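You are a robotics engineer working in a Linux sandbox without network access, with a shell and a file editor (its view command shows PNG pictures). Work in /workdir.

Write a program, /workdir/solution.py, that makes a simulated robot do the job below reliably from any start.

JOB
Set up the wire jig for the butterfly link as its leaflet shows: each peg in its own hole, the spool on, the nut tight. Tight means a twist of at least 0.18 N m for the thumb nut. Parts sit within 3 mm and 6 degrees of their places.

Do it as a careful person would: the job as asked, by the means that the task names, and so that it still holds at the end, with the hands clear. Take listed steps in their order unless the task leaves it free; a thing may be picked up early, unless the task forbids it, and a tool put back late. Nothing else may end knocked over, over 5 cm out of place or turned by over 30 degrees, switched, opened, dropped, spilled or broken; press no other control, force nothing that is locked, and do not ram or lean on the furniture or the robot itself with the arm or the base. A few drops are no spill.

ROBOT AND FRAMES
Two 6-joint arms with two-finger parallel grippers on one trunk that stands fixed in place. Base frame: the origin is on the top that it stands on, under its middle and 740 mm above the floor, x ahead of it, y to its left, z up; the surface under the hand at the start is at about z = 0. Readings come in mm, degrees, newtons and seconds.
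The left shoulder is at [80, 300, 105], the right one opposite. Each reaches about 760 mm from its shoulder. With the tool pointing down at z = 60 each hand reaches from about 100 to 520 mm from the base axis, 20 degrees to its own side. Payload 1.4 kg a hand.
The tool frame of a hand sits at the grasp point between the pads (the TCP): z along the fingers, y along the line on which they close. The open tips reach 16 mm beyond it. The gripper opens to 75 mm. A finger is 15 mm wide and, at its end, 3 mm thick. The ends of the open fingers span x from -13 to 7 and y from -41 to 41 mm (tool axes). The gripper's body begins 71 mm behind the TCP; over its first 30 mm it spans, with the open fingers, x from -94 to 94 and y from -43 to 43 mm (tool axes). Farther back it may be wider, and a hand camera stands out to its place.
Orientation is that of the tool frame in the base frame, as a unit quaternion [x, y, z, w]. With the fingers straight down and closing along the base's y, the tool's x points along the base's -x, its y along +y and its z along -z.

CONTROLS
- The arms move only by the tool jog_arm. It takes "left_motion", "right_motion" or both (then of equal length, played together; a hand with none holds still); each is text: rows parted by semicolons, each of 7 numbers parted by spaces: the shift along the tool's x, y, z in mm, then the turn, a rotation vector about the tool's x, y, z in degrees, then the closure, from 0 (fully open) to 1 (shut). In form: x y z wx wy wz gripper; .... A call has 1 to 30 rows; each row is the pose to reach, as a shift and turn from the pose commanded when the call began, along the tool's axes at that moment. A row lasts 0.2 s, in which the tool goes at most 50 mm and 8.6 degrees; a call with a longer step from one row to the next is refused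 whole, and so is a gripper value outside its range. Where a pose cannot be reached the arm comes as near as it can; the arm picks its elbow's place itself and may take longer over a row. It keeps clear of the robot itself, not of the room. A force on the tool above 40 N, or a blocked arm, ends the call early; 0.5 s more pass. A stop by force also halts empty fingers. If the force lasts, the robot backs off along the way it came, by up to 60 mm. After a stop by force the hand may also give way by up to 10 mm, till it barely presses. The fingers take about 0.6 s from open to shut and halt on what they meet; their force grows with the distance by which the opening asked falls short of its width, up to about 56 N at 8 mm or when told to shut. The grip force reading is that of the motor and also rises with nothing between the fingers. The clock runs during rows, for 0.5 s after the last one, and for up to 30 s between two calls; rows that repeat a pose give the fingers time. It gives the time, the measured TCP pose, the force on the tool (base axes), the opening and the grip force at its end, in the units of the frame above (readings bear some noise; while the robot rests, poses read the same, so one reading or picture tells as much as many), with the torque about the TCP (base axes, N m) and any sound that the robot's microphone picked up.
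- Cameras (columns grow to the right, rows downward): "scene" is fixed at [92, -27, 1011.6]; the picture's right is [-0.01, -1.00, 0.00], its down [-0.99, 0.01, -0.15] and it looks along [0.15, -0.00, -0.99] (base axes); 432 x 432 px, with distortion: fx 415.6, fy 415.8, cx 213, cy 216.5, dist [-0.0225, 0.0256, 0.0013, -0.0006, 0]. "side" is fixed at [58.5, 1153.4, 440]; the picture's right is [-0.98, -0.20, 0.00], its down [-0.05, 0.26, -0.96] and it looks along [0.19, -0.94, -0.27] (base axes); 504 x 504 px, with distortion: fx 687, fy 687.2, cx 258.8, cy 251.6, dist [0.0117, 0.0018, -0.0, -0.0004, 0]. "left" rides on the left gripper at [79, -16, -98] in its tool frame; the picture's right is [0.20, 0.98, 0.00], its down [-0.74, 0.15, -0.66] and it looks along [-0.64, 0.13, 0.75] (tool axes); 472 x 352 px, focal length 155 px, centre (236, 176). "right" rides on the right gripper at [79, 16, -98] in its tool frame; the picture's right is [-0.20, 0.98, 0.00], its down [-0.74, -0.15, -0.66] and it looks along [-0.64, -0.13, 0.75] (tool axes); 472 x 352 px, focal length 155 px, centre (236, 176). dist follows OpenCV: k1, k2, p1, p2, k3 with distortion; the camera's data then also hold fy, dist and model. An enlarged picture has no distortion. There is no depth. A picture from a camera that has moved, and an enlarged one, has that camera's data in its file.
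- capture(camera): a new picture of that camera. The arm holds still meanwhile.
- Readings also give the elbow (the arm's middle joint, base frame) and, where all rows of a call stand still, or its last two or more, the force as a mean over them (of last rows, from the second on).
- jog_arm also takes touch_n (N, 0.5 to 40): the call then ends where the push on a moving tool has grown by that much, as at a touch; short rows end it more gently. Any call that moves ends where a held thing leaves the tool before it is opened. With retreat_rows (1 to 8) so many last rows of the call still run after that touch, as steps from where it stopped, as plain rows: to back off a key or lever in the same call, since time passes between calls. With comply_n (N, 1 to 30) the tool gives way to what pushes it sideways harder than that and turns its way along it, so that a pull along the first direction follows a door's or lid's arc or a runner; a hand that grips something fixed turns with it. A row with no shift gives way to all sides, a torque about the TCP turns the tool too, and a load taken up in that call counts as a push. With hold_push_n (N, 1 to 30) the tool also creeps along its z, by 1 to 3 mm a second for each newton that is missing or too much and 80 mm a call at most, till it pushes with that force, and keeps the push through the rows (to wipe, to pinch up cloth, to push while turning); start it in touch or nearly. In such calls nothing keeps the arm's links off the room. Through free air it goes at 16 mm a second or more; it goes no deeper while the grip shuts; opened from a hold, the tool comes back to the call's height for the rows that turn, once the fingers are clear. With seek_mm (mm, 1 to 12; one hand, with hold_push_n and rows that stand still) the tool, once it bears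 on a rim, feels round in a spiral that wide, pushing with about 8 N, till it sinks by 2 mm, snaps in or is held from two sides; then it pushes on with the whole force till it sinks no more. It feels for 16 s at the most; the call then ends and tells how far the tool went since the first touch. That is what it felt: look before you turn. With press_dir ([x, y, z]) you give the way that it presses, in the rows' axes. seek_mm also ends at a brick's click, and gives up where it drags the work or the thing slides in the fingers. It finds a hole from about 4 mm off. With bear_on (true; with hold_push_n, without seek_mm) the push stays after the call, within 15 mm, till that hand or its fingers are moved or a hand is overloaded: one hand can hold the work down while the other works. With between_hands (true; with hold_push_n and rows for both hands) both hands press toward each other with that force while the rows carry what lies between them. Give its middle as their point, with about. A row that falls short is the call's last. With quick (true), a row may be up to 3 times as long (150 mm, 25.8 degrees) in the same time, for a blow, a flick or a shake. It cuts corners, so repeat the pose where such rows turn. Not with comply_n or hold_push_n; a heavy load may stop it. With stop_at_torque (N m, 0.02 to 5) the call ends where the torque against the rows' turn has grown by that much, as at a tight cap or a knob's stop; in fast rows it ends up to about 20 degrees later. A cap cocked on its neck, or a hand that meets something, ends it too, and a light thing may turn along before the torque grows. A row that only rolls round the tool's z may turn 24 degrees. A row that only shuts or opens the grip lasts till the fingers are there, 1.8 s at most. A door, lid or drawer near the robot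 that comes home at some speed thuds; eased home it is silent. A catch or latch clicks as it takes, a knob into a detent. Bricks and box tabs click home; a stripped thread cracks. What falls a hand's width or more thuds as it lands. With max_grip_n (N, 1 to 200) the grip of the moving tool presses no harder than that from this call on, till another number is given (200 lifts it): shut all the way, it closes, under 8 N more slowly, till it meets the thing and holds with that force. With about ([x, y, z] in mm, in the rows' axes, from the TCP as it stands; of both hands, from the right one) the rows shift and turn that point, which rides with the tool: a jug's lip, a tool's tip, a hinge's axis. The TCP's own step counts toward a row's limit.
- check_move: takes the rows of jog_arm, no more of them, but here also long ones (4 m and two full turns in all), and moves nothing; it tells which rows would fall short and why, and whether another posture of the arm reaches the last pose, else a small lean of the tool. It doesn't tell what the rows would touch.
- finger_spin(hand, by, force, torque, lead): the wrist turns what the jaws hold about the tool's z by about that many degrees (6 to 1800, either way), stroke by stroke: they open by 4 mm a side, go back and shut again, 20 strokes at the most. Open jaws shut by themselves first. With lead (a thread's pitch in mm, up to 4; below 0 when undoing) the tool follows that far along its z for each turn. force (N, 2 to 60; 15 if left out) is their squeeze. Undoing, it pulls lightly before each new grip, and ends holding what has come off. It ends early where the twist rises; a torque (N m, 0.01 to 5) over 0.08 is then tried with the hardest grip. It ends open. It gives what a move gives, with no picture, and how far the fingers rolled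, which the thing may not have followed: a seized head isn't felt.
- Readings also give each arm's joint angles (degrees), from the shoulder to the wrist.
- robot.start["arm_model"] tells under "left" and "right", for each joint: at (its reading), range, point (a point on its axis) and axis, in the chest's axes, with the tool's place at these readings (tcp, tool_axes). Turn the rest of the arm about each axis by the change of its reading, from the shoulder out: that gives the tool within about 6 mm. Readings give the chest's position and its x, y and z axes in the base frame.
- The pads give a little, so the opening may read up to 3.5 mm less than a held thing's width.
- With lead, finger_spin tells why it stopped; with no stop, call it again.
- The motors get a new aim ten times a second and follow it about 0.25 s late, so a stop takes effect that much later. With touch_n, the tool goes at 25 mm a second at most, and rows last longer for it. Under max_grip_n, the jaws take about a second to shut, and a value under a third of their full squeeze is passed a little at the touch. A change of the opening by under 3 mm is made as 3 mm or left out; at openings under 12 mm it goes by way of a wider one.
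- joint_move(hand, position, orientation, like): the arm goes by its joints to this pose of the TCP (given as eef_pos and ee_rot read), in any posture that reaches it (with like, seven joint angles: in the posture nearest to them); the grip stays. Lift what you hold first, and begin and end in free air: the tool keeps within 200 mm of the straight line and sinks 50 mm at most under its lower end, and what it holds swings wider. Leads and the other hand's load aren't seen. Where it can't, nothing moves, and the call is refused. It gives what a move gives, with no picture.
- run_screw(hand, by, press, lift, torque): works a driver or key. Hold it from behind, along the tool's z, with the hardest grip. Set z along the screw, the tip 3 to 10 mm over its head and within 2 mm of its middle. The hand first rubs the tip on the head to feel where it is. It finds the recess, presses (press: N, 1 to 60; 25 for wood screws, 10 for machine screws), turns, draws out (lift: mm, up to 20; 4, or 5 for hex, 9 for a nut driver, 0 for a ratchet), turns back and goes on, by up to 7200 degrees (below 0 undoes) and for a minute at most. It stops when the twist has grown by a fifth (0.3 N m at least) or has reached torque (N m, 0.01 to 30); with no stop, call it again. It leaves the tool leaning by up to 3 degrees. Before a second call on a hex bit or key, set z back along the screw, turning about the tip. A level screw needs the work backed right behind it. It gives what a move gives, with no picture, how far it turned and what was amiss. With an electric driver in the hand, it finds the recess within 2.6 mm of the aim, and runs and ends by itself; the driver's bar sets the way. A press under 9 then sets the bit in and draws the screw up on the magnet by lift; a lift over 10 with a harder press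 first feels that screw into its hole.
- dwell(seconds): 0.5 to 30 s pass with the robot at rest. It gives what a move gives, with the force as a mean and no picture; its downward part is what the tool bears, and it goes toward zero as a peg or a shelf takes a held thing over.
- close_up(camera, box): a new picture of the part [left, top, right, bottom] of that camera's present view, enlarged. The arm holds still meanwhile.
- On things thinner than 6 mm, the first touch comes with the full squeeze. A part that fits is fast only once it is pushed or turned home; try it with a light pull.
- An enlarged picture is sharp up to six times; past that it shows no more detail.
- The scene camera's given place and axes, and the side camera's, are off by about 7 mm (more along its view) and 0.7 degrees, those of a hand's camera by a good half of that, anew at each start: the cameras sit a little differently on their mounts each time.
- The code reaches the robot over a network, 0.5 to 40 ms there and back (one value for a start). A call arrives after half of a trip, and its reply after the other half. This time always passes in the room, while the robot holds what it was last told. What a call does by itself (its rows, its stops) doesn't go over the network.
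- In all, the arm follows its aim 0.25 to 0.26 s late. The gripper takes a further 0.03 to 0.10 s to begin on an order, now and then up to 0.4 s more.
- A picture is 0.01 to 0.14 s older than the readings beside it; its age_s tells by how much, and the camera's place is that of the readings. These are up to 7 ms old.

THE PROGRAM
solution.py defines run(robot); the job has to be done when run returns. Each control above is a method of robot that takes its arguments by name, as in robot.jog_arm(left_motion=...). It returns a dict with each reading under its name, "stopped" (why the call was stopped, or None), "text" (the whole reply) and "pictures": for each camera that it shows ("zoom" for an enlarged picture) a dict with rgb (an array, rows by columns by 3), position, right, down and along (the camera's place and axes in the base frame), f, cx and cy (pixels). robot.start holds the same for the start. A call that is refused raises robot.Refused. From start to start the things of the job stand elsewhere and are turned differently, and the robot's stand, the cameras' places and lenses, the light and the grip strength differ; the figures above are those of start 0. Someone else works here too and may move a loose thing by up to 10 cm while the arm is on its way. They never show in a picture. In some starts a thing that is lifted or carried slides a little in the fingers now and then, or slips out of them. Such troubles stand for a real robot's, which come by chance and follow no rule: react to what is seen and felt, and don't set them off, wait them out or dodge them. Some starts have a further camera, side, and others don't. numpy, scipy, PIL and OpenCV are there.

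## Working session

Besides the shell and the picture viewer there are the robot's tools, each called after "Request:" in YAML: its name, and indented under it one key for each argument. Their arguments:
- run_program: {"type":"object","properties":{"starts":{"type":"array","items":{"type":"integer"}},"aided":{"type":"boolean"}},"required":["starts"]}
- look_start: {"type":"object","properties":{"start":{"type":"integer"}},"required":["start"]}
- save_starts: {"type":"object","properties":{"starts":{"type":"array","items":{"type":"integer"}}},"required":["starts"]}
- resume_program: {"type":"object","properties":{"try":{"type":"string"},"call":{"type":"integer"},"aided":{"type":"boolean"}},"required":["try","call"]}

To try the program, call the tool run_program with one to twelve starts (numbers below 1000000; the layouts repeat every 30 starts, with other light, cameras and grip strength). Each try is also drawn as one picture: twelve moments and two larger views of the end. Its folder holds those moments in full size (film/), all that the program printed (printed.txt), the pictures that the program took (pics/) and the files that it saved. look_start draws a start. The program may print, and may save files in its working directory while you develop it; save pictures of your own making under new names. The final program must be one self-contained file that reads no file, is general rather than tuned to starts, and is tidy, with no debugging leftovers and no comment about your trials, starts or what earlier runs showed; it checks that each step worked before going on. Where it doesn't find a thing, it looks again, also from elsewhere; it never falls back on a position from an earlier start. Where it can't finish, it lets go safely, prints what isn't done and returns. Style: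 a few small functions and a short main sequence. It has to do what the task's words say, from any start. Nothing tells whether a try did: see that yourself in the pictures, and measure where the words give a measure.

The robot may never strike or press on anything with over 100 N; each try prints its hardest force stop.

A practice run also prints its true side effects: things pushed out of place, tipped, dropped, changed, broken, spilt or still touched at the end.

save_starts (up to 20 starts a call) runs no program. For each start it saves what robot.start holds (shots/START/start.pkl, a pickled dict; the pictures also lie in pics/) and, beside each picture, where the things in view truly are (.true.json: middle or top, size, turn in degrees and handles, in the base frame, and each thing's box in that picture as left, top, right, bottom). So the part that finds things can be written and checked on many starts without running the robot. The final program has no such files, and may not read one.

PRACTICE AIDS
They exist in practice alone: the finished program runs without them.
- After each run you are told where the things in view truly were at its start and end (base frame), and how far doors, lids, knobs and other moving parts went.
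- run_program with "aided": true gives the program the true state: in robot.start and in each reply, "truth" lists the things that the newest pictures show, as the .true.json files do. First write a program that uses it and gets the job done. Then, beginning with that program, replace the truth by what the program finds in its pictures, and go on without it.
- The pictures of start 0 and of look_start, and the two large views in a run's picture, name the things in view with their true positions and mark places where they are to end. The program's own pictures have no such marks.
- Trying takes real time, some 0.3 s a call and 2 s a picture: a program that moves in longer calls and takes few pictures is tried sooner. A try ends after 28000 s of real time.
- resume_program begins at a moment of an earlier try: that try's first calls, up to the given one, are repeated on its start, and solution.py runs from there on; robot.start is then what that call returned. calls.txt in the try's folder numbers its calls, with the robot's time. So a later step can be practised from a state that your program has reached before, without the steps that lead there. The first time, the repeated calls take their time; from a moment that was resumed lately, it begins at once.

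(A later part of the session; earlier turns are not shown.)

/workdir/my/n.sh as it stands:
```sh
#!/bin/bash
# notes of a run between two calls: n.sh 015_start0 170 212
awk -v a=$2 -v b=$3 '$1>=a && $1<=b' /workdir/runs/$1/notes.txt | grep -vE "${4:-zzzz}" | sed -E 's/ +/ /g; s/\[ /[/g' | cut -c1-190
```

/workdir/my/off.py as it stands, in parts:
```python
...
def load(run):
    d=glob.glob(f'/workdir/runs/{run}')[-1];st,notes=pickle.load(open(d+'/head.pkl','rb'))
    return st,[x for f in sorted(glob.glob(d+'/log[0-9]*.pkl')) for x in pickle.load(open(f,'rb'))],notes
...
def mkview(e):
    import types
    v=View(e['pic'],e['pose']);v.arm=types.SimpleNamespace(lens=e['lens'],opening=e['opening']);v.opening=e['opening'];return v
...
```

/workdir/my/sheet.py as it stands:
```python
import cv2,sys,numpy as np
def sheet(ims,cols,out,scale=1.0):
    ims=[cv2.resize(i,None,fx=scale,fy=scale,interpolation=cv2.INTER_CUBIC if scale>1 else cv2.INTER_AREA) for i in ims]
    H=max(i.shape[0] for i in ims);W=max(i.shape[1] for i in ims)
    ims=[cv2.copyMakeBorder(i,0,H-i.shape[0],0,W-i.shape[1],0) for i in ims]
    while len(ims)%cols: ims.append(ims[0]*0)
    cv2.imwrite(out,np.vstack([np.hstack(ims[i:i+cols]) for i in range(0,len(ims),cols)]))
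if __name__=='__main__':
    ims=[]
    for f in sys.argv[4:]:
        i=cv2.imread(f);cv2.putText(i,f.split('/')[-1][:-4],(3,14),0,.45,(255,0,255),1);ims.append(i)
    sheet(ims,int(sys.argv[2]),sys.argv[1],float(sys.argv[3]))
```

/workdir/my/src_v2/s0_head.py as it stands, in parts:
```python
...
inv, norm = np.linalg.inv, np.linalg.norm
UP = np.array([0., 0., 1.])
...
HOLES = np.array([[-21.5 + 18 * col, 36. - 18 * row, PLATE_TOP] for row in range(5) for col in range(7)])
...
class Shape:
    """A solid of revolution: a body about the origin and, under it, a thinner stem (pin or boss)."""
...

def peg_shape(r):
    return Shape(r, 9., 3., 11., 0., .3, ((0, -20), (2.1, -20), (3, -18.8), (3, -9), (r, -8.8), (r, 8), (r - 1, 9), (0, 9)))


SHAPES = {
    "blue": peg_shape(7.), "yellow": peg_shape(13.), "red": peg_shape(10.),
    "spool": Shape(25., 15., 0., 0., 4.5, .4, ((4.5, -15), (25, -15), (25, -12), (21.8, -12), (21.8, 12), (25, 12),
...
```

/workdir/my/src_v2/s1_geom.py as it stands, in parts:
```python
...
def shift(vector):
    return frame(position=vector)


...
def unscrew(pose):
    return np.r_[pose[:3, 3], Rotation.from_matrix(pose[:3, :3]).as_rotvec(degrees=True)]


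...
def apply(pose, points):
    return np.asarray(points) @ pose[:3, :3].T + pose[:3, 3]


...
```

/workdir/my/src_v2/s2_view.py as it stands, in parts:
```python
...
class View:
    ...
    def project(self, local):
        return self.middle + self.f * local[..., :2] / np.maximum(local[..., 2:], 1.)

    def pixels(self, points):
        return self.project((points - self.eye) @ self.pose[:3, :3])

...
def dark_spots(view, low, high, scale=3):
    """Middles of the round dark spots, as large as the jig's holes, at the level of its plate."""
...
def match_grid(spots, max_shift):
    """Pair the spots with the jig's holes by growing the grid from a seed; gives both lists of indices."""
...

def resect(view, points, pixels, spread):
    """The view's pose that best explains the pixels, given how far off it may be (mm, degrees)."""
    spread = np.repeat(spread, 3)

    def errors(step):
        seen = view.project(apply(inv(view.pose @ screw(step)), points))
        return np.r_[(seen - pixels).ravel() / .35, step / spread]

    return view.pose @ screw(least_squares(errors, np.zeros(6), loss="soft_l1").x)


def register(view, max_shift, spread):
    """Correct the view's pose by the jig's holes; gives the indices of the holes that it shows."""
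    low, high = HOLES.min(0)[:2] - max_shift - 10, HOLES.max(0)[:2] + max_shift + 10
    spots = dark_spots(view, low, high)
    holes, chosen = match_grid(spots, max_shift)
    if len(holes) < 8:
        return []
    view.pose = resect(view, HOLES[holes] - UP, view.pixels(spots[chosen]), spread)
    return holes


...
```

```bash
cd /workdir && python3 - <<'E'
s=open('src/s0_head.py').read()
old=s[s.index('def peg_shape'):s.index('SHAPES = {')]
new='''def peg_shape(r):
    corners = (0, -20), (2.1, -20), (3, -18.8), (3, -9), (r, -8.8), (r, 8), (r - 1, 9), (0, 9)
    return Shape(r, 9., 3., 11., 0., .3, tuple((.99 * r, .99 * z) for r, z in corners))


'''
open('src/s0_head.py','w').write(s.replace(old,new))
s=open('src/s2_view.py').read()
s=s.replace('''def resect(''','''def match_near(spots, max_shift):
    """Pair the spots with the nearest holes, as far as they agree on one shift."""
    offsets = spots - HOLES[:, None] + UP
    holes, chosen = np.nonzero(norm(offsets, axis=2) < max_shift)
    votes = offsets[holes, chosen]
    agreeing = max(norm(votes[:, None] - votes, axis=2) < 2.5, key=sum, default=[])
    return holes[agreeing], chosen[agreeing]


def resect(''')
s=s.replace('''    holes, chosen = match_grid(spots, max_shift)
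    if len(holes) < 8:
        return []''','''    holes, chosen = (match_grid if max_shift > 9 else match_near)(spots, max_shift)
    if len(holes) < 5:
        return []''')
open('src/s2_view.py','w').write(s)
E
cat > my/t11.py <<'E'
exec(open('/workdir/my/off.py').read())
J=pickle.load(open('/tmp/jig015.pkl','rb'));R=[];rng=np.random.default_rng(0);sub={}
for e in J:
    v=mkview(e);low, high = HOLES.min(0)[:2] - 18, HOLES.max(0)[:2] + 18
    sp=dark_spots(v,low,high);h0,c0=match_grid(sp,8);h1,c1=match_near(sp,9)
    nose=apply(inv(e['lens']),[0,0,30.])
    p1=resect(v,HOLES[h1]-UP,v.pixels(sp[c1]),(3,.7))
    res=norm(v.project(apply(inv(p1),HOLES[h1]-UP))-v.pixels(sp[c1]),axis=1)
    d=np.nan
    if len(h0)>=8: d=norm(apply(resect(v,HOLES[h0]-UP,v.pixels(sp[c0]),(3,1.2)),nose)-apply(p1,nose))
    R.append(np.r_[len(h1),unscrew(inv(v.pose)@p1)[3:],apply(p1,nose)-apply(v.pose,nose)])
    if not d<.5 or len(h1)<10 or res.max()>3: print(e['run'],e['i'],len(sp),len(h0),len(h1),f'd {d:.2f} res {res.max():.1f}',R[-1][1:],e['held'] and e['held'][0])
R=np.array(R);print(R.mean(0),R.std(0),np.abs(R).max(0))
E
python3 my/t11.py
```

```text
start0 264 29 29 29 d 0.00 res 3.8 [ 0.07 -0.11 -0.11 -0.65 -0.5  -0.15] blue
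start0 275 28 27 28 d 0.17 res 4.3 [ 0.09 -0.06  0.32  2.   -0.78 -0.53] blue
start0 279 28 28 28 d 0.00 res 3.1 [-0.05  0.1  -0.06 -0.73 -0.2   0.56] blue
start0 292 30 29 30 d 0.09 res 4.0 [ 0.15 -0.04  0.15 -0.57 -0.39  0.64] blue
start0 307 31 30 31 d 0.08 res 5.0 [-0.08 -0.21 -0.29 -0.04  0.54 -1.31] None
start0 362 11 11 11 d 0.01 res 5.6 [-0.38 -0.21 -0.69 -0.19  2.07 -0.75] blue
start0 373 15 15 15 d 0.00 res 5.0 [-0.07 -0.1   0.23  1.54 -0.98 -0.18] blue
start0 378 15 14 14 d 0.02 res 3.0 [ 0.14 -0.2   0.01 -0.99 -0.14  1.1 ] blue
start0 389 15 15 15 d 0.01 res 4.0 [ 0.21 -0.02  0.2  -0.41 -0.26  0.64] blue
start0 394 16 16 16 d 0.01 res 4.8 [-0.    0.34 -0.14 -0.75  0.85 -0.41] blue
start0 454 27 27 27 d 0.01 res 3.0 [-0.06 -0.16 -0.39 -0.34  0.9   1.36] blue
start0 470 29 28 28 d 0.00 res 4.6 [-0.03 -0.16 -0.05  0.87  0.17 -0.78] None
start0 631 27 27 27 d 0.00 res 4.2 [-0.05  0.13 -0.11 -1.25  0.32  0.81] yellow
start0 798 15 0 15 d nan res 5.0 [ 0.1  -0.11 -0.56 -0.31  1.91 -0.23] red
start0 855 14 14 14 d 0.00 res 4.0 [ 0.05 -0.03 -0.23 -0.21  1.68  0.02] red
start0 859 15 15 15 d 0.01 res 3.8 [-0.2   0.17 -0.2  -1.18  0.68 -0.12] red
start0 870 19 17 18 d 0.05 res 5.8 [ 0.04 -0.07  0.13  1.19 -0.27 -0.45] None
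start0 1023 19 17 17 d 0.01 res 5.6 [-0.35 -0.06  0.55 -0.59  2.77 -0.54] red
start0 1027 19 17 17 d 0.01 res 6.3 [0.13 0.13 0.07 0.33 0.02 0.15] red
start0 1038 20 18 18 d 0.01 res 6.8 [-0.04 -0.17 -0.29 -1.14 -0.8  -1.33] None
start0 1061 19 17 17 d 0.02 res 6.0 [-0.11 -0.22 -0.27 -0.04  0.27  1.67] spool
start0 1065 17 17 17 d 0.00 res 6.0 [-0.02  0.13 -0.07 -0.74  0.52  0.34] spool
start0 1110 24 20 20 d 0.02 res 4.1 [-0.23 -0.15 -0.56 -0.44  1.72  1.81] collar
start0 1115 24 21 21 d 0.00 res 3.9 [ 0.09 -0.08  0.04 -0.06  0.05  0.2 ] collar
start0 1128 23 20 20 d 0.00 res 3.8 [-0.05 -0.03 -0.03  0.32  0.03 -0.22] None
start0 1152 26 19 20 d 0.22 res 6.3 [-0.42 -0.25 -0.54 -0.19  1.92  1.51] nut
start0 1157 21 19 19 d 0.00 res 6.8 [ 0.1   0.05 -0.04 -0.86 -0.11  0.18] nut
start0 1167 26 19 20 d 0.20 res 7.0 [-0.04  0.04 -0.05  0.53  0.14 -0.62] None
start0 1171 23 19 19 d 0.03 res 6.7 [-0.19 -0.13 -0.59 -0.12  1.01  1.67] None
start0 1248 23 20 20 d 0.01 res 6.5 [-0.16  0.05 -0.19 -0.18 -0.04  0.14] None
start1 84 30 30 30 d 0.00 res 3.5 [-0.18 -0.09  0.04 -1.96  0.92 -0.08] blue
start1 100 31 31 31 d 0.00 res 4.4 [-0.11 -0.08  0.05  0.12  0.07 -0.54] None
start1 154 23 23 23 d 0.00 res 3.9 [ 0.1  -0.21  0.09 -1.19  1.45 -0.58] blue
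start1 158 21 21 21 d 0.00 res 3.1 [ 0.17 -0.06 -0.    0.38 -0.24  0.18] blue
start1 171 25 25 25 d 0.00 res 6.3 [-0.14  0.05 -0.07 -0.46  0.17 -0.54] None
start1 198 30 29 29 d 0.00 res 3.7 [ 0.3   0.04 -0.28 -1.81  2.57 -2.37] blue
start1 201 33 30 30 d 0.00 res 4.5 [0.04 0.03 0.04 0.11 0.27 0.06] blue
start1 211 32 30 30 d 0.00 res 4.0 [-0.24 -0.1   0.31  0.59 -1.37  1.18] blue
start1 216 30 28 28 d 0.00 res 4.4 [ 0.04 -0.01 -0.01 -0.03 -0.09 -0.21] blue
start1 251 27 25 25 d 0.00 res 4.6 [ 0.02 -0.11 -0.03 -1.51  1.06 -0.61] yellow
start1 255 23 23 23 d 0.00 res 4.4 [-0.03 -0.06 -0.03  0.12 -0.02  0.36] yellow
start1 267 24 23 23 d 0.01 res 5.5 [ 0.02 -0.16 -0.13 -0.05  0.04 -0.73] None
start1 457 19 18 18 d 0.00 res 4.6 [ 0.22 -0.05  0.13 -0.42  0.93 -0.9 ] red
start1 511 22 20 20 d 0.00 res 6.1 [-0.1  -0.01  0.28 -0.04  2.04 -0.22] red
start1 515 19 18 18 d 0.00 res 6.6 [ 0.11 -0.05  0.06  0.1   0.53 -0.09] red
start1 526 22 21 21 d 0.01 res 5.1 [-0.08 -0.05 -0.17 -0.67 -0.75 -0.56] None
start1 616 23 23 23 d 0.03 res 4.0 [ 0.45  0.13  0.27  0.55 -0.56 -0.74] None
start1 664 19 14 14 d 0.38 res 5.6 [-0.08  0.06 -0.33 -0.45  1.81 -1.23] None
start1 691 21 16 16 d 0.02 res 5.3 [-0.33  0.2  -0.53  0.55  3.04  1.78] collar
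start1 708 19 16 16 d 0.01 res 3.6 [ 0.   -0.18  0.06  0.74 -0.11 -0.95] None
start1 732 20 16 16 d 0.02 res 5.0 [-0.35  0.05 -0.55  1.12  2.58  1.34] nut
start1 749 20 17 17 d 0.00 res 4.6 [-0.06  0.07 -0.04  0.32 -0.97 -0.44] None
start1 753 21 17 17 d 0.04 res 4.6 [-0.62 -0.05 -0.55  1.7   1.25  1.7 ] None
start1 830 18 17 17 d 0.02 res 4.5 [ 0.17  0.33 -0.2  -1.12  1.09  0.57] None
start2 88 30 29 29 d 0.00 res 3.0 [ 0.13 -0.02  0.06  0.51  0.49  0.36] blue
start2 100 30 30 30 d 0.00 res 4.1 [-0.04  0.02 -0.04 -0.19 -0.17 -0.5 ] None
start2 121 32 31 32 d 0.02 res 4.9 [-0.04  0.04  0.01 -3.16  1.11  0.96] blue
start2 126 31 30 31 d 0.02 res 5.2 [ 0.05 -0.02  0.11  0.21  0.5   0.41] blue
start2 138 30 30 30 d 0.00 res 3.8 [-0.01 -0.13  0.16  1.29  1.24 -0.42] None
start2 161 32 32 32 d 0.00 res 5.3 [ 0.23  0.51  0.09 -1.09  1.24 -0.59] blue
start2 165 32 32 32 d 0.00 res 4.8 [-0.01 -0.04 -0.04  0.18  0.13 -0.26] blue
start2 269 28 25 26 d 0.07 res 6.9 [ 0.    0.15  0.08  0.17  0.15 -0.5 ] None
start2 342 17 17 17 d 0.02 res 4.8 [-0.59  0.13  0.12 -0.72  1.   -1.28] blue
start2 346 17 16 17 d 0.07 res 5.5 [ 0.02  0.05 -0.23 -0.94  1.67  0.28] blue
start2 404 27 26 26 d 0.00 res 3.3 [-0.02 -0.24  0.19  1.02  1.1  -0.15] None
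start2 516 24 20 22 d 0.05 res 7.6 [-0.7  -0.34 -0.61 -0.22  0.63 -2.5 ] yellow
start2 520 23 20 20 d 0.02 res 6.1 [ 0.11  0.01  0.02 -0.6   0.01  0.7 ] yellow
start2 532 24 21 21 d 0.00 res 6.8 [-0.01 -0.15  0.05  1.15 -0.6  -1.12] None
start2 556 21 20 20 d 0.01 res 3.4 [-0.02  0.3   0.16 -1.32  1.27 -0.77] red
start2 561 20 19 19 d 0.00 res 3.5 [ 0.05 -0.12  0.06  0.34  0.73  0.77] red
start2 573 23 22 22 d 0.00 res 3.5 [-0.   -0.22  0.13 -0.06  0.74 -1.24] None
start2 604 17 15 15 d 0.00 res 6.4 [ 0.25  0.13  0.   -0.16  2.   -0.94] red
start2 608 16 15 15 d 0.00 res 6.5 [-0.05  0.07 -0.02 -0.52  0.78  0.57] red
start2 620 16 14 14 d 0.00 res 3.4 [-0.03 -0.05  0.11  0.86 -0.67 -0.9 ] None
start2 649 19 17 17 d 0.03 res 5.1 [-0.05 -0.38 -0.2   1.57  0.91  1.63] spool
start2 654 17 17 17 d 0.00 res 5.3 [ 0.01 -0.05 -0.08 -0.13  0.6  -0.1 ] spool
start2 673 19 0 15 d nan res 2.8 [-0.06  0.07 -0.09 -0.6   0.87 -0.63] None
start2 714 24 19 19 d 0.03 res 6.7 [-0.46 -0.18 -0.4   0.73  2.27  1.26] spool
start2 718 21 19 19 d 0.02 res 6.5 [ 0.17  0.2  -0.05 -0.92  0.33  0.15] spool
start2 736 20 17 18 d 0.73 res 6.5 [-0.03 -0.08 -0.03 -0.16  0.84 -0.52] None
start2 765 23 20 20 d 0.01 res 6.8 [-0.26 -0.03 -0.41 -0.16  2.58  1.01] collar
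start2 771 21 19 19 d 0.00 res 6.1 [ 0.    0.08  0.   -0.49 -0.21  1.13] collar
start2 784 17 17 17 d 0.01 res 5.9 [ 0.    0.09  0.04  0.04  0.29 -0.43] None
start2 805 23 20 20 d 0.01 res 7.0 [-0.28  0.02 -0.43 -0.06  2.35  1.29] nut
start2 811 23 20 21 d 0.24 res 6.6 [-0.12 -0.09  0.02  0.26 -0.11  0.68] nut
start2 820 21 19 19 d 0.00 res 6.5 [ 0.09 -0.09  0.06  1.24 -0.7  -0.9 ] None
start2 824 23 19 19 d 0.03 res 6.5 [-0.44 -0.09 -0.64  0.56  2.15  1.79] None
start2 902 23 19 19 d 0.02 res 6.1 [-0.07  0.27  0.   -0.96 -0.    0.02] None
start3 163 32 30 30 d 0.00 res 5.0 [ 0.16 -0.06  0.1   0.56  1.47 -1.1 ] blue
start3 179 29 28 28 d 0.00 res 3.1 [-0.04 -0.03  0.04 -0.62  0.33 -0.02] None
start3 208 27 26 26 d 0.00 res 6.0 [ 0.02 -0.1   0.11  1.12  1.11  0.48] blue
start3 225 26 25 25 d 0.00 res 5.6 [ 0.04  0.18 -0.11 -1.19 -0.53 -0.63] None
start3 342 21 20 20 d 0.00 res 6.7 [-0.04  0.17  0.25  0.    1.83 -0.77] red
start3 346 22 21 21 d 0.00 res 7.5 [ 0.09 -0.15  0.1   1.08  0.08  0.3 ] red
start3 357 21 20 20 d 0.00 res 5.6 [-0.08  0.   -0.22 -1.11 -0.23 -0.45] None
start3 382 13 13 13 d 0.00 res 3.7 [-0.13  0.18  0.17 -0.78  1.35 -0.86] red
start3 386 14 13 13 d 0.02 res 4.6 [-0.14 -0.19  0.07  0.37  0.3   0.26] red
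start3 398 13 13 13 d 0.00 res 3.2 [-0.04 -0.18  0.23  0.53  0.51 -0.01] red
start3 403 13 12 12 d 0.00 res 4.7 [ 0.02 -0.09 -0.06 -0.05 -0.4   0.52] red
start3 415 16 15 16 d 0.03 res 7.6 [ 0.04  0.15 -0.22 -1.39 -0.35 -0.71] None
start3 447 14 12 12 d 0.08 res 3.1 [ 0.2  -0.02  0.22  0.97  0.76  0.81] spool
start3 467 13 12 13 d 0.04 res 6.4 [-0.25  0.16 -0.04  0.32  0.3  -0.83] None
start3 501 15 0 9 d nan res 4.0 [-0.13  0.13  0.07  0.28  0.9  -0.4 ] collar
start3 549 20 11 12 d 0.46 res 5.8 [ 0.11 -0.1  -0.12 -0.97  1.89  3.02] collar
start3 555 19 0 10 d nan res 3.2 [ 0.3  -0.49 -0.01 -0.65  2.92  1.08] collar
start3 598 20 18 18 d 0.03 res 5.7 [ 0.18  0.06  0.14  2.47  1.73 -1.91] collar
start3 602 20 18 18 d 0.03 res 5.4 [-0.05  0.12  0.08  0.09  0.25  0.96] collar
start3 616 19 17 17 d 0.03 res 6.0 [ 0.21 -0.05 -0.06  0.16  0.03 -0.85] None
start3 682 21 19 20 d 0.09 res 4.3 [ 0.31  1.05 -0.13  0.05 -3.56 -2.89] nut
start3 685 21 19 20 d 0.14 res 4.4 [ 0.05  0.04  0.03 -0.04 -0.18  0.62] nut
start3 697 21 19 20 d 0.15 res 4.3 [ 0.02  0.06  0.01 -0.26 -0.12 -1.31] None
start3 701 21 20 20 d 0.08 res 3.9 [ 0.2   1.01  0.02  1.25 -2.9  -3.13] None
start3 789 21 20 20 d 0.00 res 3.8 [-0.08  0.6  -0.67 -0.19 -2.96  0.27] None
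start5 101 31 30 31 d 0.01 res 4.2 [ 0.03 -0.06  0.03 -0.07  0.23 -0.86] None
start5 171 31 29 29 d 0.00 res 3.5 [ 0.23 -0.39  0.12  2.17  1.26 -1.62] blue
start5 186 31 29 29 d 0.00 res 4.3 [ 0.01  0.09  0.03 -0.88 -0.26 -0.66] None
start6 90 30 30 30 d 0.00 res 3.9 [-0.01  0.08 -0.08 -0.77  0.36  0.76] blue
start6 356 24 24 24 d 0.01 res 4.9 [-0.09 -0.19  0.03  1.01 -0.33 -1.21] None
start6 594 25 25 25 d 0.00 res 4.0 [ 0.07 -0.06  0.18  0.62 -0.85 -0.41] None
start6 619 25 25 25 d 0.00 res 3.8 [-0.24 -0.07  0.17 -0.96  1.46  0.29] yellow
start6 636 21 21 21 d 0.00 res 3.6 [ 0.2   0.03  0.06  0.05 -0.37 -1.06] None
start6 660 18 17 17 d 0.00 res 4.1 [-0.12  0.06 -0.19  0.6   1.7  -0.64] red
start6 664 17 17 17 d 0.00 res 3.9 [-0.11  0.18 -0.18 -0.9   1.03 -0.02] red
start6 676 17 17 17 d 0.01 res 4.2 [ 0.01  0.13  0.18  0.65 -0.46 -0.35] None
start6 699 21 19 19 d 0.02 res 4.5 [-0.37 -0.01  0.36 -2.14  1.82  0.1 ] red
start6 704 22 18 18 d 0.00 res 5.4 [ 0.18 -0.03  0.03  0.34  0.23  0.95] red
start6 714 20 9 18 d 5.28 res 6.0 [ 0.05  0.    0.15  0.05 -0.47 -1.69] red
start6 715 20 0 7 d nan res 4.1 [ 2.89 -0.02 -2.09  1.21  1.34  2.1 ] red
start6 801 14 14 14 d 0.01 res 3.7 [-0.24 -0.48  0.59 -0.01  2.59 -0.19] red
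start6 805 14 14 14 d 0.01 res 5.2 [ 0.18  0.01  0.02 -0.3   0.18 -0.1 ] red
start6 815 17 17 17 d 0.01 res 4.0 [-0.12 -0.03 -0.1  -0.   -0.38 -0.75] None
start6 836 19 16 16 d 0.02 res 3.5 [-0.17 -0.01 -0.28 -0.22  1.48  1.33] spool
start6 841 21 17 17 d 0.01 res 3.9 [-0.05 -0.11  0.1   0.56 -0.6   0.07] spool
start6 860 14 12 13 d 0.24 res 6.5 [-0.06 -0.07 -0.18 -0.02  0.78 -0.66] None
start6 904 23 19 19 d 0.04 res 5.7 [-0.31 -0.27 -0.4   1.5   1.43  1.18] collar
start6 909 21 18 18 d 0.01 res 5.3 [ 0.02 -0.13 -0.07 -0.12  0.26 -0.11] collar
start6 922 16 16 16 d 0.01 res 3.4 [ 0.03  0.06  0.11  0.35 -0.39  0.23] None
start6 944 20 15 16 d 0.19 res 9.7 [-0.51 -0.17 -0.47  1.66  1.4   0.75] nut
start6 949 21 17 17 d 0.00 res 3.1 [ 0.07 -0.1   0.03 -0.2  -0.08  0.13] nut
start6 959 21 19 19 d 0.01 res 5.5 [-0.12  0.08 -0.06  0.75 -1.18  0.02] None
start6 963 22 19 19 d 0.04 res 5.9 [-0.65 -0.13 -0.49  1.71  0.56  1.64] None
start6 1041 19 17 17 d 0.02 res 5.7 [ 0.21  0.25 -0.18 -1.11  0.77 -0.16] None
start7 166 34 32 32 d 0.00 res 5.4 [ 0.29  0.    0.2   1.1   3.04 -1.63] blue
start7 181 32 31 31 d 0.00 res 5.3 [ 0.11  0.05  0.07 -0.17 -0.26 -0.88] None
start7 229 31 29 30 d 0.01 res 3.9 [-0.05  0.03 -0.01 -0.11  0.23 -0.02] blue
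start7 270 28 27 27 d 0.01 res 3.3 [-0.2  -0.09  0.09  0.63  1.14  1.16] yellow
start7 322 22 22 22 d 0.00 res 3.8 [ 0.08  0.03 -0.06 -0.09 -0.49 -0.3 ] None
start7 351 22 20 20 d 0.01 res 4.3 [ 0.04  0.27  0.37 -0.72  1.17 -1.02] red
start7 355 21 19 19 d 0.00 res 5.6 [ 0.1  -0.17  0.12  0.54  0.88  0.35] red
start7 367 25 23 23 d 0.01 res 4.4 [-0.05 -0.09 -0.08  0.31  0.21 -0.58] None
start7 389 14 14 14 d 0.00 res 4.2 [ 0.03 -0.19  0.23  0.65  3.21 -0.66] red
start7 393 15 15 15 d 0.00 res 4.6 [ 0.12  0.08  0.05  0.08 -0.06 -0.01] red
start7 404 14 14 14 d 0.01 res 5.2 [-0.21 -0.11 -0.09 -0.56 -0.95 -0.28] None
start7 428 21 17 17 d 0.03 res 4.5 [-0.15 -0.1  -0.3   1.12  1.24  1.54] spool
start7 432 16 15 15 d 0.00 res 4.4 [ 0.02 -0.01 -0.08 -0.39  0.2  -0.23] spool
start7 450 15 11 14 d 2.97 res 6.5 [ 0.01 -0.17 -0.01  0.82  1.2  -1.01] None
start7 479 20 16 16 d 0.03 res 4.7 [-0.28 -0.09 -0.48  0.9   2.16  0.92] collar
start7 483 19 17 17 d 0.01 res 4.4 [ 0.13 -0.11  0.02  0.03 -0.16  0.08] collar
start7 497 19 18 18 d 0.01 res 4.9 [-0.17 -0.06  0.11  0.91 -0.27 -0.36] None
start7 520 21 17 17 d 0.05 res 4.5 [-0.18 -0.4  -0.5   1.81  0.9   0.82] nut
start7 524 20 18 18 d 0.01 res 4.4 [ 0.02 -0.1   0.03 -0.03  0.37 -0.07] nut
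start7 535 18 17 17 d 0.02 res 4.5 [ 0.    0.45 -0.25 -0.34 -0.68  0.28] None
start7 539 21 18 18 d 0.02 res 4.5 [-0.32  0.   -0.66  1.47  1.24  2.25] None
start7 616 17 16 16 d 0.01 res 4.4 [-0.03  0.16 -0.15 -0.56  0.16 -0.68] None
start9 88 29 29 29 d 0.00 res 4.0 [-0.19 -0.01 -0.24 -0.68  2.08 -0.22] blue
start9 93 29 29 29 d 0.00 res 3.1 [ 0.12  0.02 -0.08 -0.39 -0.19  0.59] blue
start9 105 30 30 30 d 0.00 res 3.1 [ 0.08 -0.2   0.21  1.05 -0.35 -0.75] None
start9 164 25 25 25 d 0.01 res 3.2 [ 0.01 -0.21 -0.21  0.5   1.28  0.39] blue
start9 169 25 25 25 d 0.00 res 4.3 [ 0.03  0.13 -0.14 -1.33  0.19  0.81] blue
start9 182 27 27 27 d 0.00 res 4.7 [ 0.06 -0.16  0.04  0.76  0.35 -0.97] None
start9 306 25 25 25 d 0.01 res 3.1 [ 0.06 -0.14 -0.4   0.24  1.43  0.22] blue
start9 311 24 24 24 d 0.00 res 3.6 [-0.01 -0.01 -0.06 -0.57  0.11  0.59] blue
start9 323 26 25 26 d 0.07 res 5.6 [ 0.05 -0.18  0.04  0.85 -0.17 -0.48] None
start9 373 27 26 26 d 0.01 res 4.6 [ 0.21  0.01 -0.24 -1.17  2.88 -0.04] blue
start9 377 26 25 25 d 0.00 res 4.0 [ 0.12 -0.02  0.01  0.04 -0.01  0.22] blue
start9 390 30 29 29 d 0.00 res 4.7 [-0.13  0.05  0.08  0.56 -0.21 -0.68] None
start9 470 23 23 23 d 0.01 res 4.2 [ 0.21 -0.22  0.13  1.25 -0.86 -0.9 ] None
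start9 495 14 14 14 d 0.00 res 4.6 [ 0.08 -0.15 -0.43  0.48  1.71 -0.19] red
start9 499 14 13 13 d 0.01 res 4.1 [ 0.14 -0.01 -0.03 -0.17 -0.07  0.16] red
start9 511 19 19 19 d 0.00 res 6.6 [-0.11  0.06  0.03  0.14  0.19 -0.4 ] None
start9 585 21 19 19 d 0.00 res 5.2 [ 0.09  0.09 -0.4  -0.04  1.96 -0.57] red
start9 590 19 17 18 d 0.06 res 6.7 [ 0.04 -0.01 -0.12 -0.58  0.31  0.71] red
start9 601 22 21 21 d 0.01 res 5.7 [-0.06  0.1   0.2   0.57 -0.17 -1.14] None
start9 623 26 22 22 d 0.04 res 8.1 [-0.11 -0.35 -0.31  0.99  1.52  0.89] spool
start9 628 25 20 21 d 0.32 res 9.5 [-0.02  0.05 -0.02 -0.24 -0.68  0.36] spool
start9 645 17 17 17 d 0.00 res 3.9 [ 0.04  0.08 -0.16 -1.18  0.59 -0.5 ] None
start9 683 25 20 21 d 0.21 res 9.2 [-0.06 -0.51 -0.47  1.85  0.6   0.69] collar
start9 688 26 21 21 d 0.00 res 4.2 [ 0.03 -0.05  0.02 -0.37 -0.09  0.31] collar
start9 702 25 21 21 d 0.00 res 4.5 [-0.04  0.05  0.01 -0.03  0.27 -0.46] None
start9 729 24 22 22 d 0.02 res 9.0 [ 0.12 -0.19 -0.55  0.63  0.41  0.93] nut
start9 734 21 19 20 d 0.22 res 9.2 [-0.05 -0.16  0.07  0.58 -0.15  0.34] nut
start9 744 22 21 21 d 0.00 res 8.3 [ 0.   -0.19  0.12  0.76 -0.1  -0.85] None
start9 748 25 23 23 d 0.04 res 8.9 [-0.46 -0.65 -0.39  1.73  2.23  0.48] None
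start9 826 26 22 22 d 0.01 res 8.5 [ 0.21  0.4  -0.24 -1.72 -0.84  0.22] None
[22.9  -0.02 -0.02 -0.06  0.    0.61 -0.05] [6.25 0.24 0.18 0.26 0.84 1.06 0.88] [34.    2.89  1.05  2.09  3.16  3.67  3.22]
```

```bash
cd /workdir && cat > my/t12.py <<'E'
exec(open('/workdir/my/off.py').read())
D=[];C=[]
for d in sorted(glob.glob('runs/015*'))[:5]:
    st,log,notes=load(d[5:]);first=None
    for i,n in notes:
        if n.startswith('plan'): first=None;side='left' if 'left' in n else 'right';ok=True
        if n.startswith('meeting'): ok=False
        if n.startswith('sight') and first is None: first=i
        if n.startswith('closing') and ok:
            F=np.array([x[2][side+'_ft_force'] for x in log[first-2:i] if x[0]=='jog_arm'])
            D.append(np.r_[np.diff(F,axis=0)[:,2].max(),norm(np.diff(F,axis=0),axis=1).max(),F[-1,2]-F[0,2]])
D=np.array(D);print(np.percentile(D,[50,80,90,95,100],axis=0))
E
python3 my/t12.py; my/n.sh 015_start7 205 242; my/n.sh 015_start2 405 415
```

```text
[[ 1.2   2.8   0.1 ]
 [ 1.76  4.08  1.2 ]
 [ 2.3   4.93  1.5 ]
 [ 2.69  5.96  2.19]
 [ 4.3   7.62 17.1 ]]
209 jig 27 [-1.56 0.45 -0.35 -0.19 0.2 0.15]
210 down [2.32 -1.04 4.82] lag 0.00 [-2.08 0.57 0.3 ]
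211 down [1.73 -0.12 4.24] lag 1.91 [-1.3 0.04 0.4 ]
212 down [-0.29 0.19 2.75] lag 2.93 [0.3 -0.11 0.7 ]
213 down [0.41 -0.38 -0.34] lag 2.34 [-0.29 0.31 0.4 ]
214 jig 29 [-0.42 -0.5 -0.3 -0.04 -0.04 0.04]
215 down [0.03 0.4 6.64] lag 1.11 [0.31 0.19 1.4 ]
216 down [0.12 0.2 6.24] lag 3.21 [-0.04 1.8 11.7 ]
217 BLOCKED [0.01 0.35 2.44]
218 seek [-0.35 0.65 2.23] [1.32 0.46 6.9 ] 0.0, 1.0]]
219 held [1.33 0.32 11.14] raw [-1.63 -0.17 15.18] moved [0. -0.06 -0.01] axis [-0.18 0. -0.98] turned 0.17 score 0.98 open 12.70
221 held [1.33 0.32 11.14] raw [-1.68 -0.17 15.24] moved [-0. 0. 0.] axis [-0.18 0. -0.98] turned 0.18 score 1.00 open 12.70
225 jig 28 [0.75 0.56 -0.11 0.1 -0.12 -0.09]
226 down [-0. -0.75 6.35] lag 0.90 [0.07 -0.9 1.5 ]
227 down [0.13 -0.37 3.45] lag 0.50 [0.19 -0.21 0.6 ]
228 down [0.42 -0.42 0.66] lag 0.21 [1.47 -1.05 1.3 ]
229 jig 29 [-0.2 0.1 0.07 -0.01 -0.04 -0.02]
230 down [1.03 -0.9 5.93] lag 0.00 [-0.6 0.12 2. ]
231 down [0.07 -2.13 3.54] lag 0.10 [-0.01 -0.4 0.9 ]
232 down [-0.2 -1.89 1.23] lag 0.30 [-0.15 -1.5 1. ]
233 down [0.29 -1.78 0.12] lag 0.69 [-0.03 -1.1 1.1 ]
234 down [0.17 -1.94 -0.26] lag 0.00 [-0.71 -0.28 0.6 ]
235 down [0.37 -2.24 10.34] lag 1.10 [-0.51 -0.38 10.8 ]
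236 home [0.38 -2.03 2.34] [1.13 -2.24 6.9 ]
239 jig 26 [0.97 0.55 0.55 -0.02 0.17 0. ]
240 SEATED blue [0.32 -0.05 0.41] 0.53 1.70
240 plan yellow [239.97 -22.41 45. ] 0 right cost 1.38 0.02 hold [0.5 0. 12. ] [-0.17 0. -0.98] open 39.00 [26.94 -9.3 118.42 61.26 89.81 -3.07]
405 SEATED yellow [0.11 0.14 0.41] 0.11 1.74
405 plan yellow [208.42 -136.7 13. ] 90 right cost 8.31 0.31 hold [18.42 0. 12.5 ] [1. -0. -0.] open 19.00 [71.57 -16.46 131.65 63.13 91.24 -38.47]
408 sight yellow [211.27 -137.24 13. ] raw 11.52 moved [2.85 -0.54 -0. ] tilt 89.85 turned 7.65 score 1.55
412 sight yellow [211.17 -137.41 13. ] raw 12.33 moved [-0.11 -0.16 0. ] tilt 90.09 turned 0.48 score 1.68
414 TROUBLE stopped in row 2 (right hand): the force on the tool passed its limit at 47 N (the readings are from after the stop); the commanded pose is now the measured one
```

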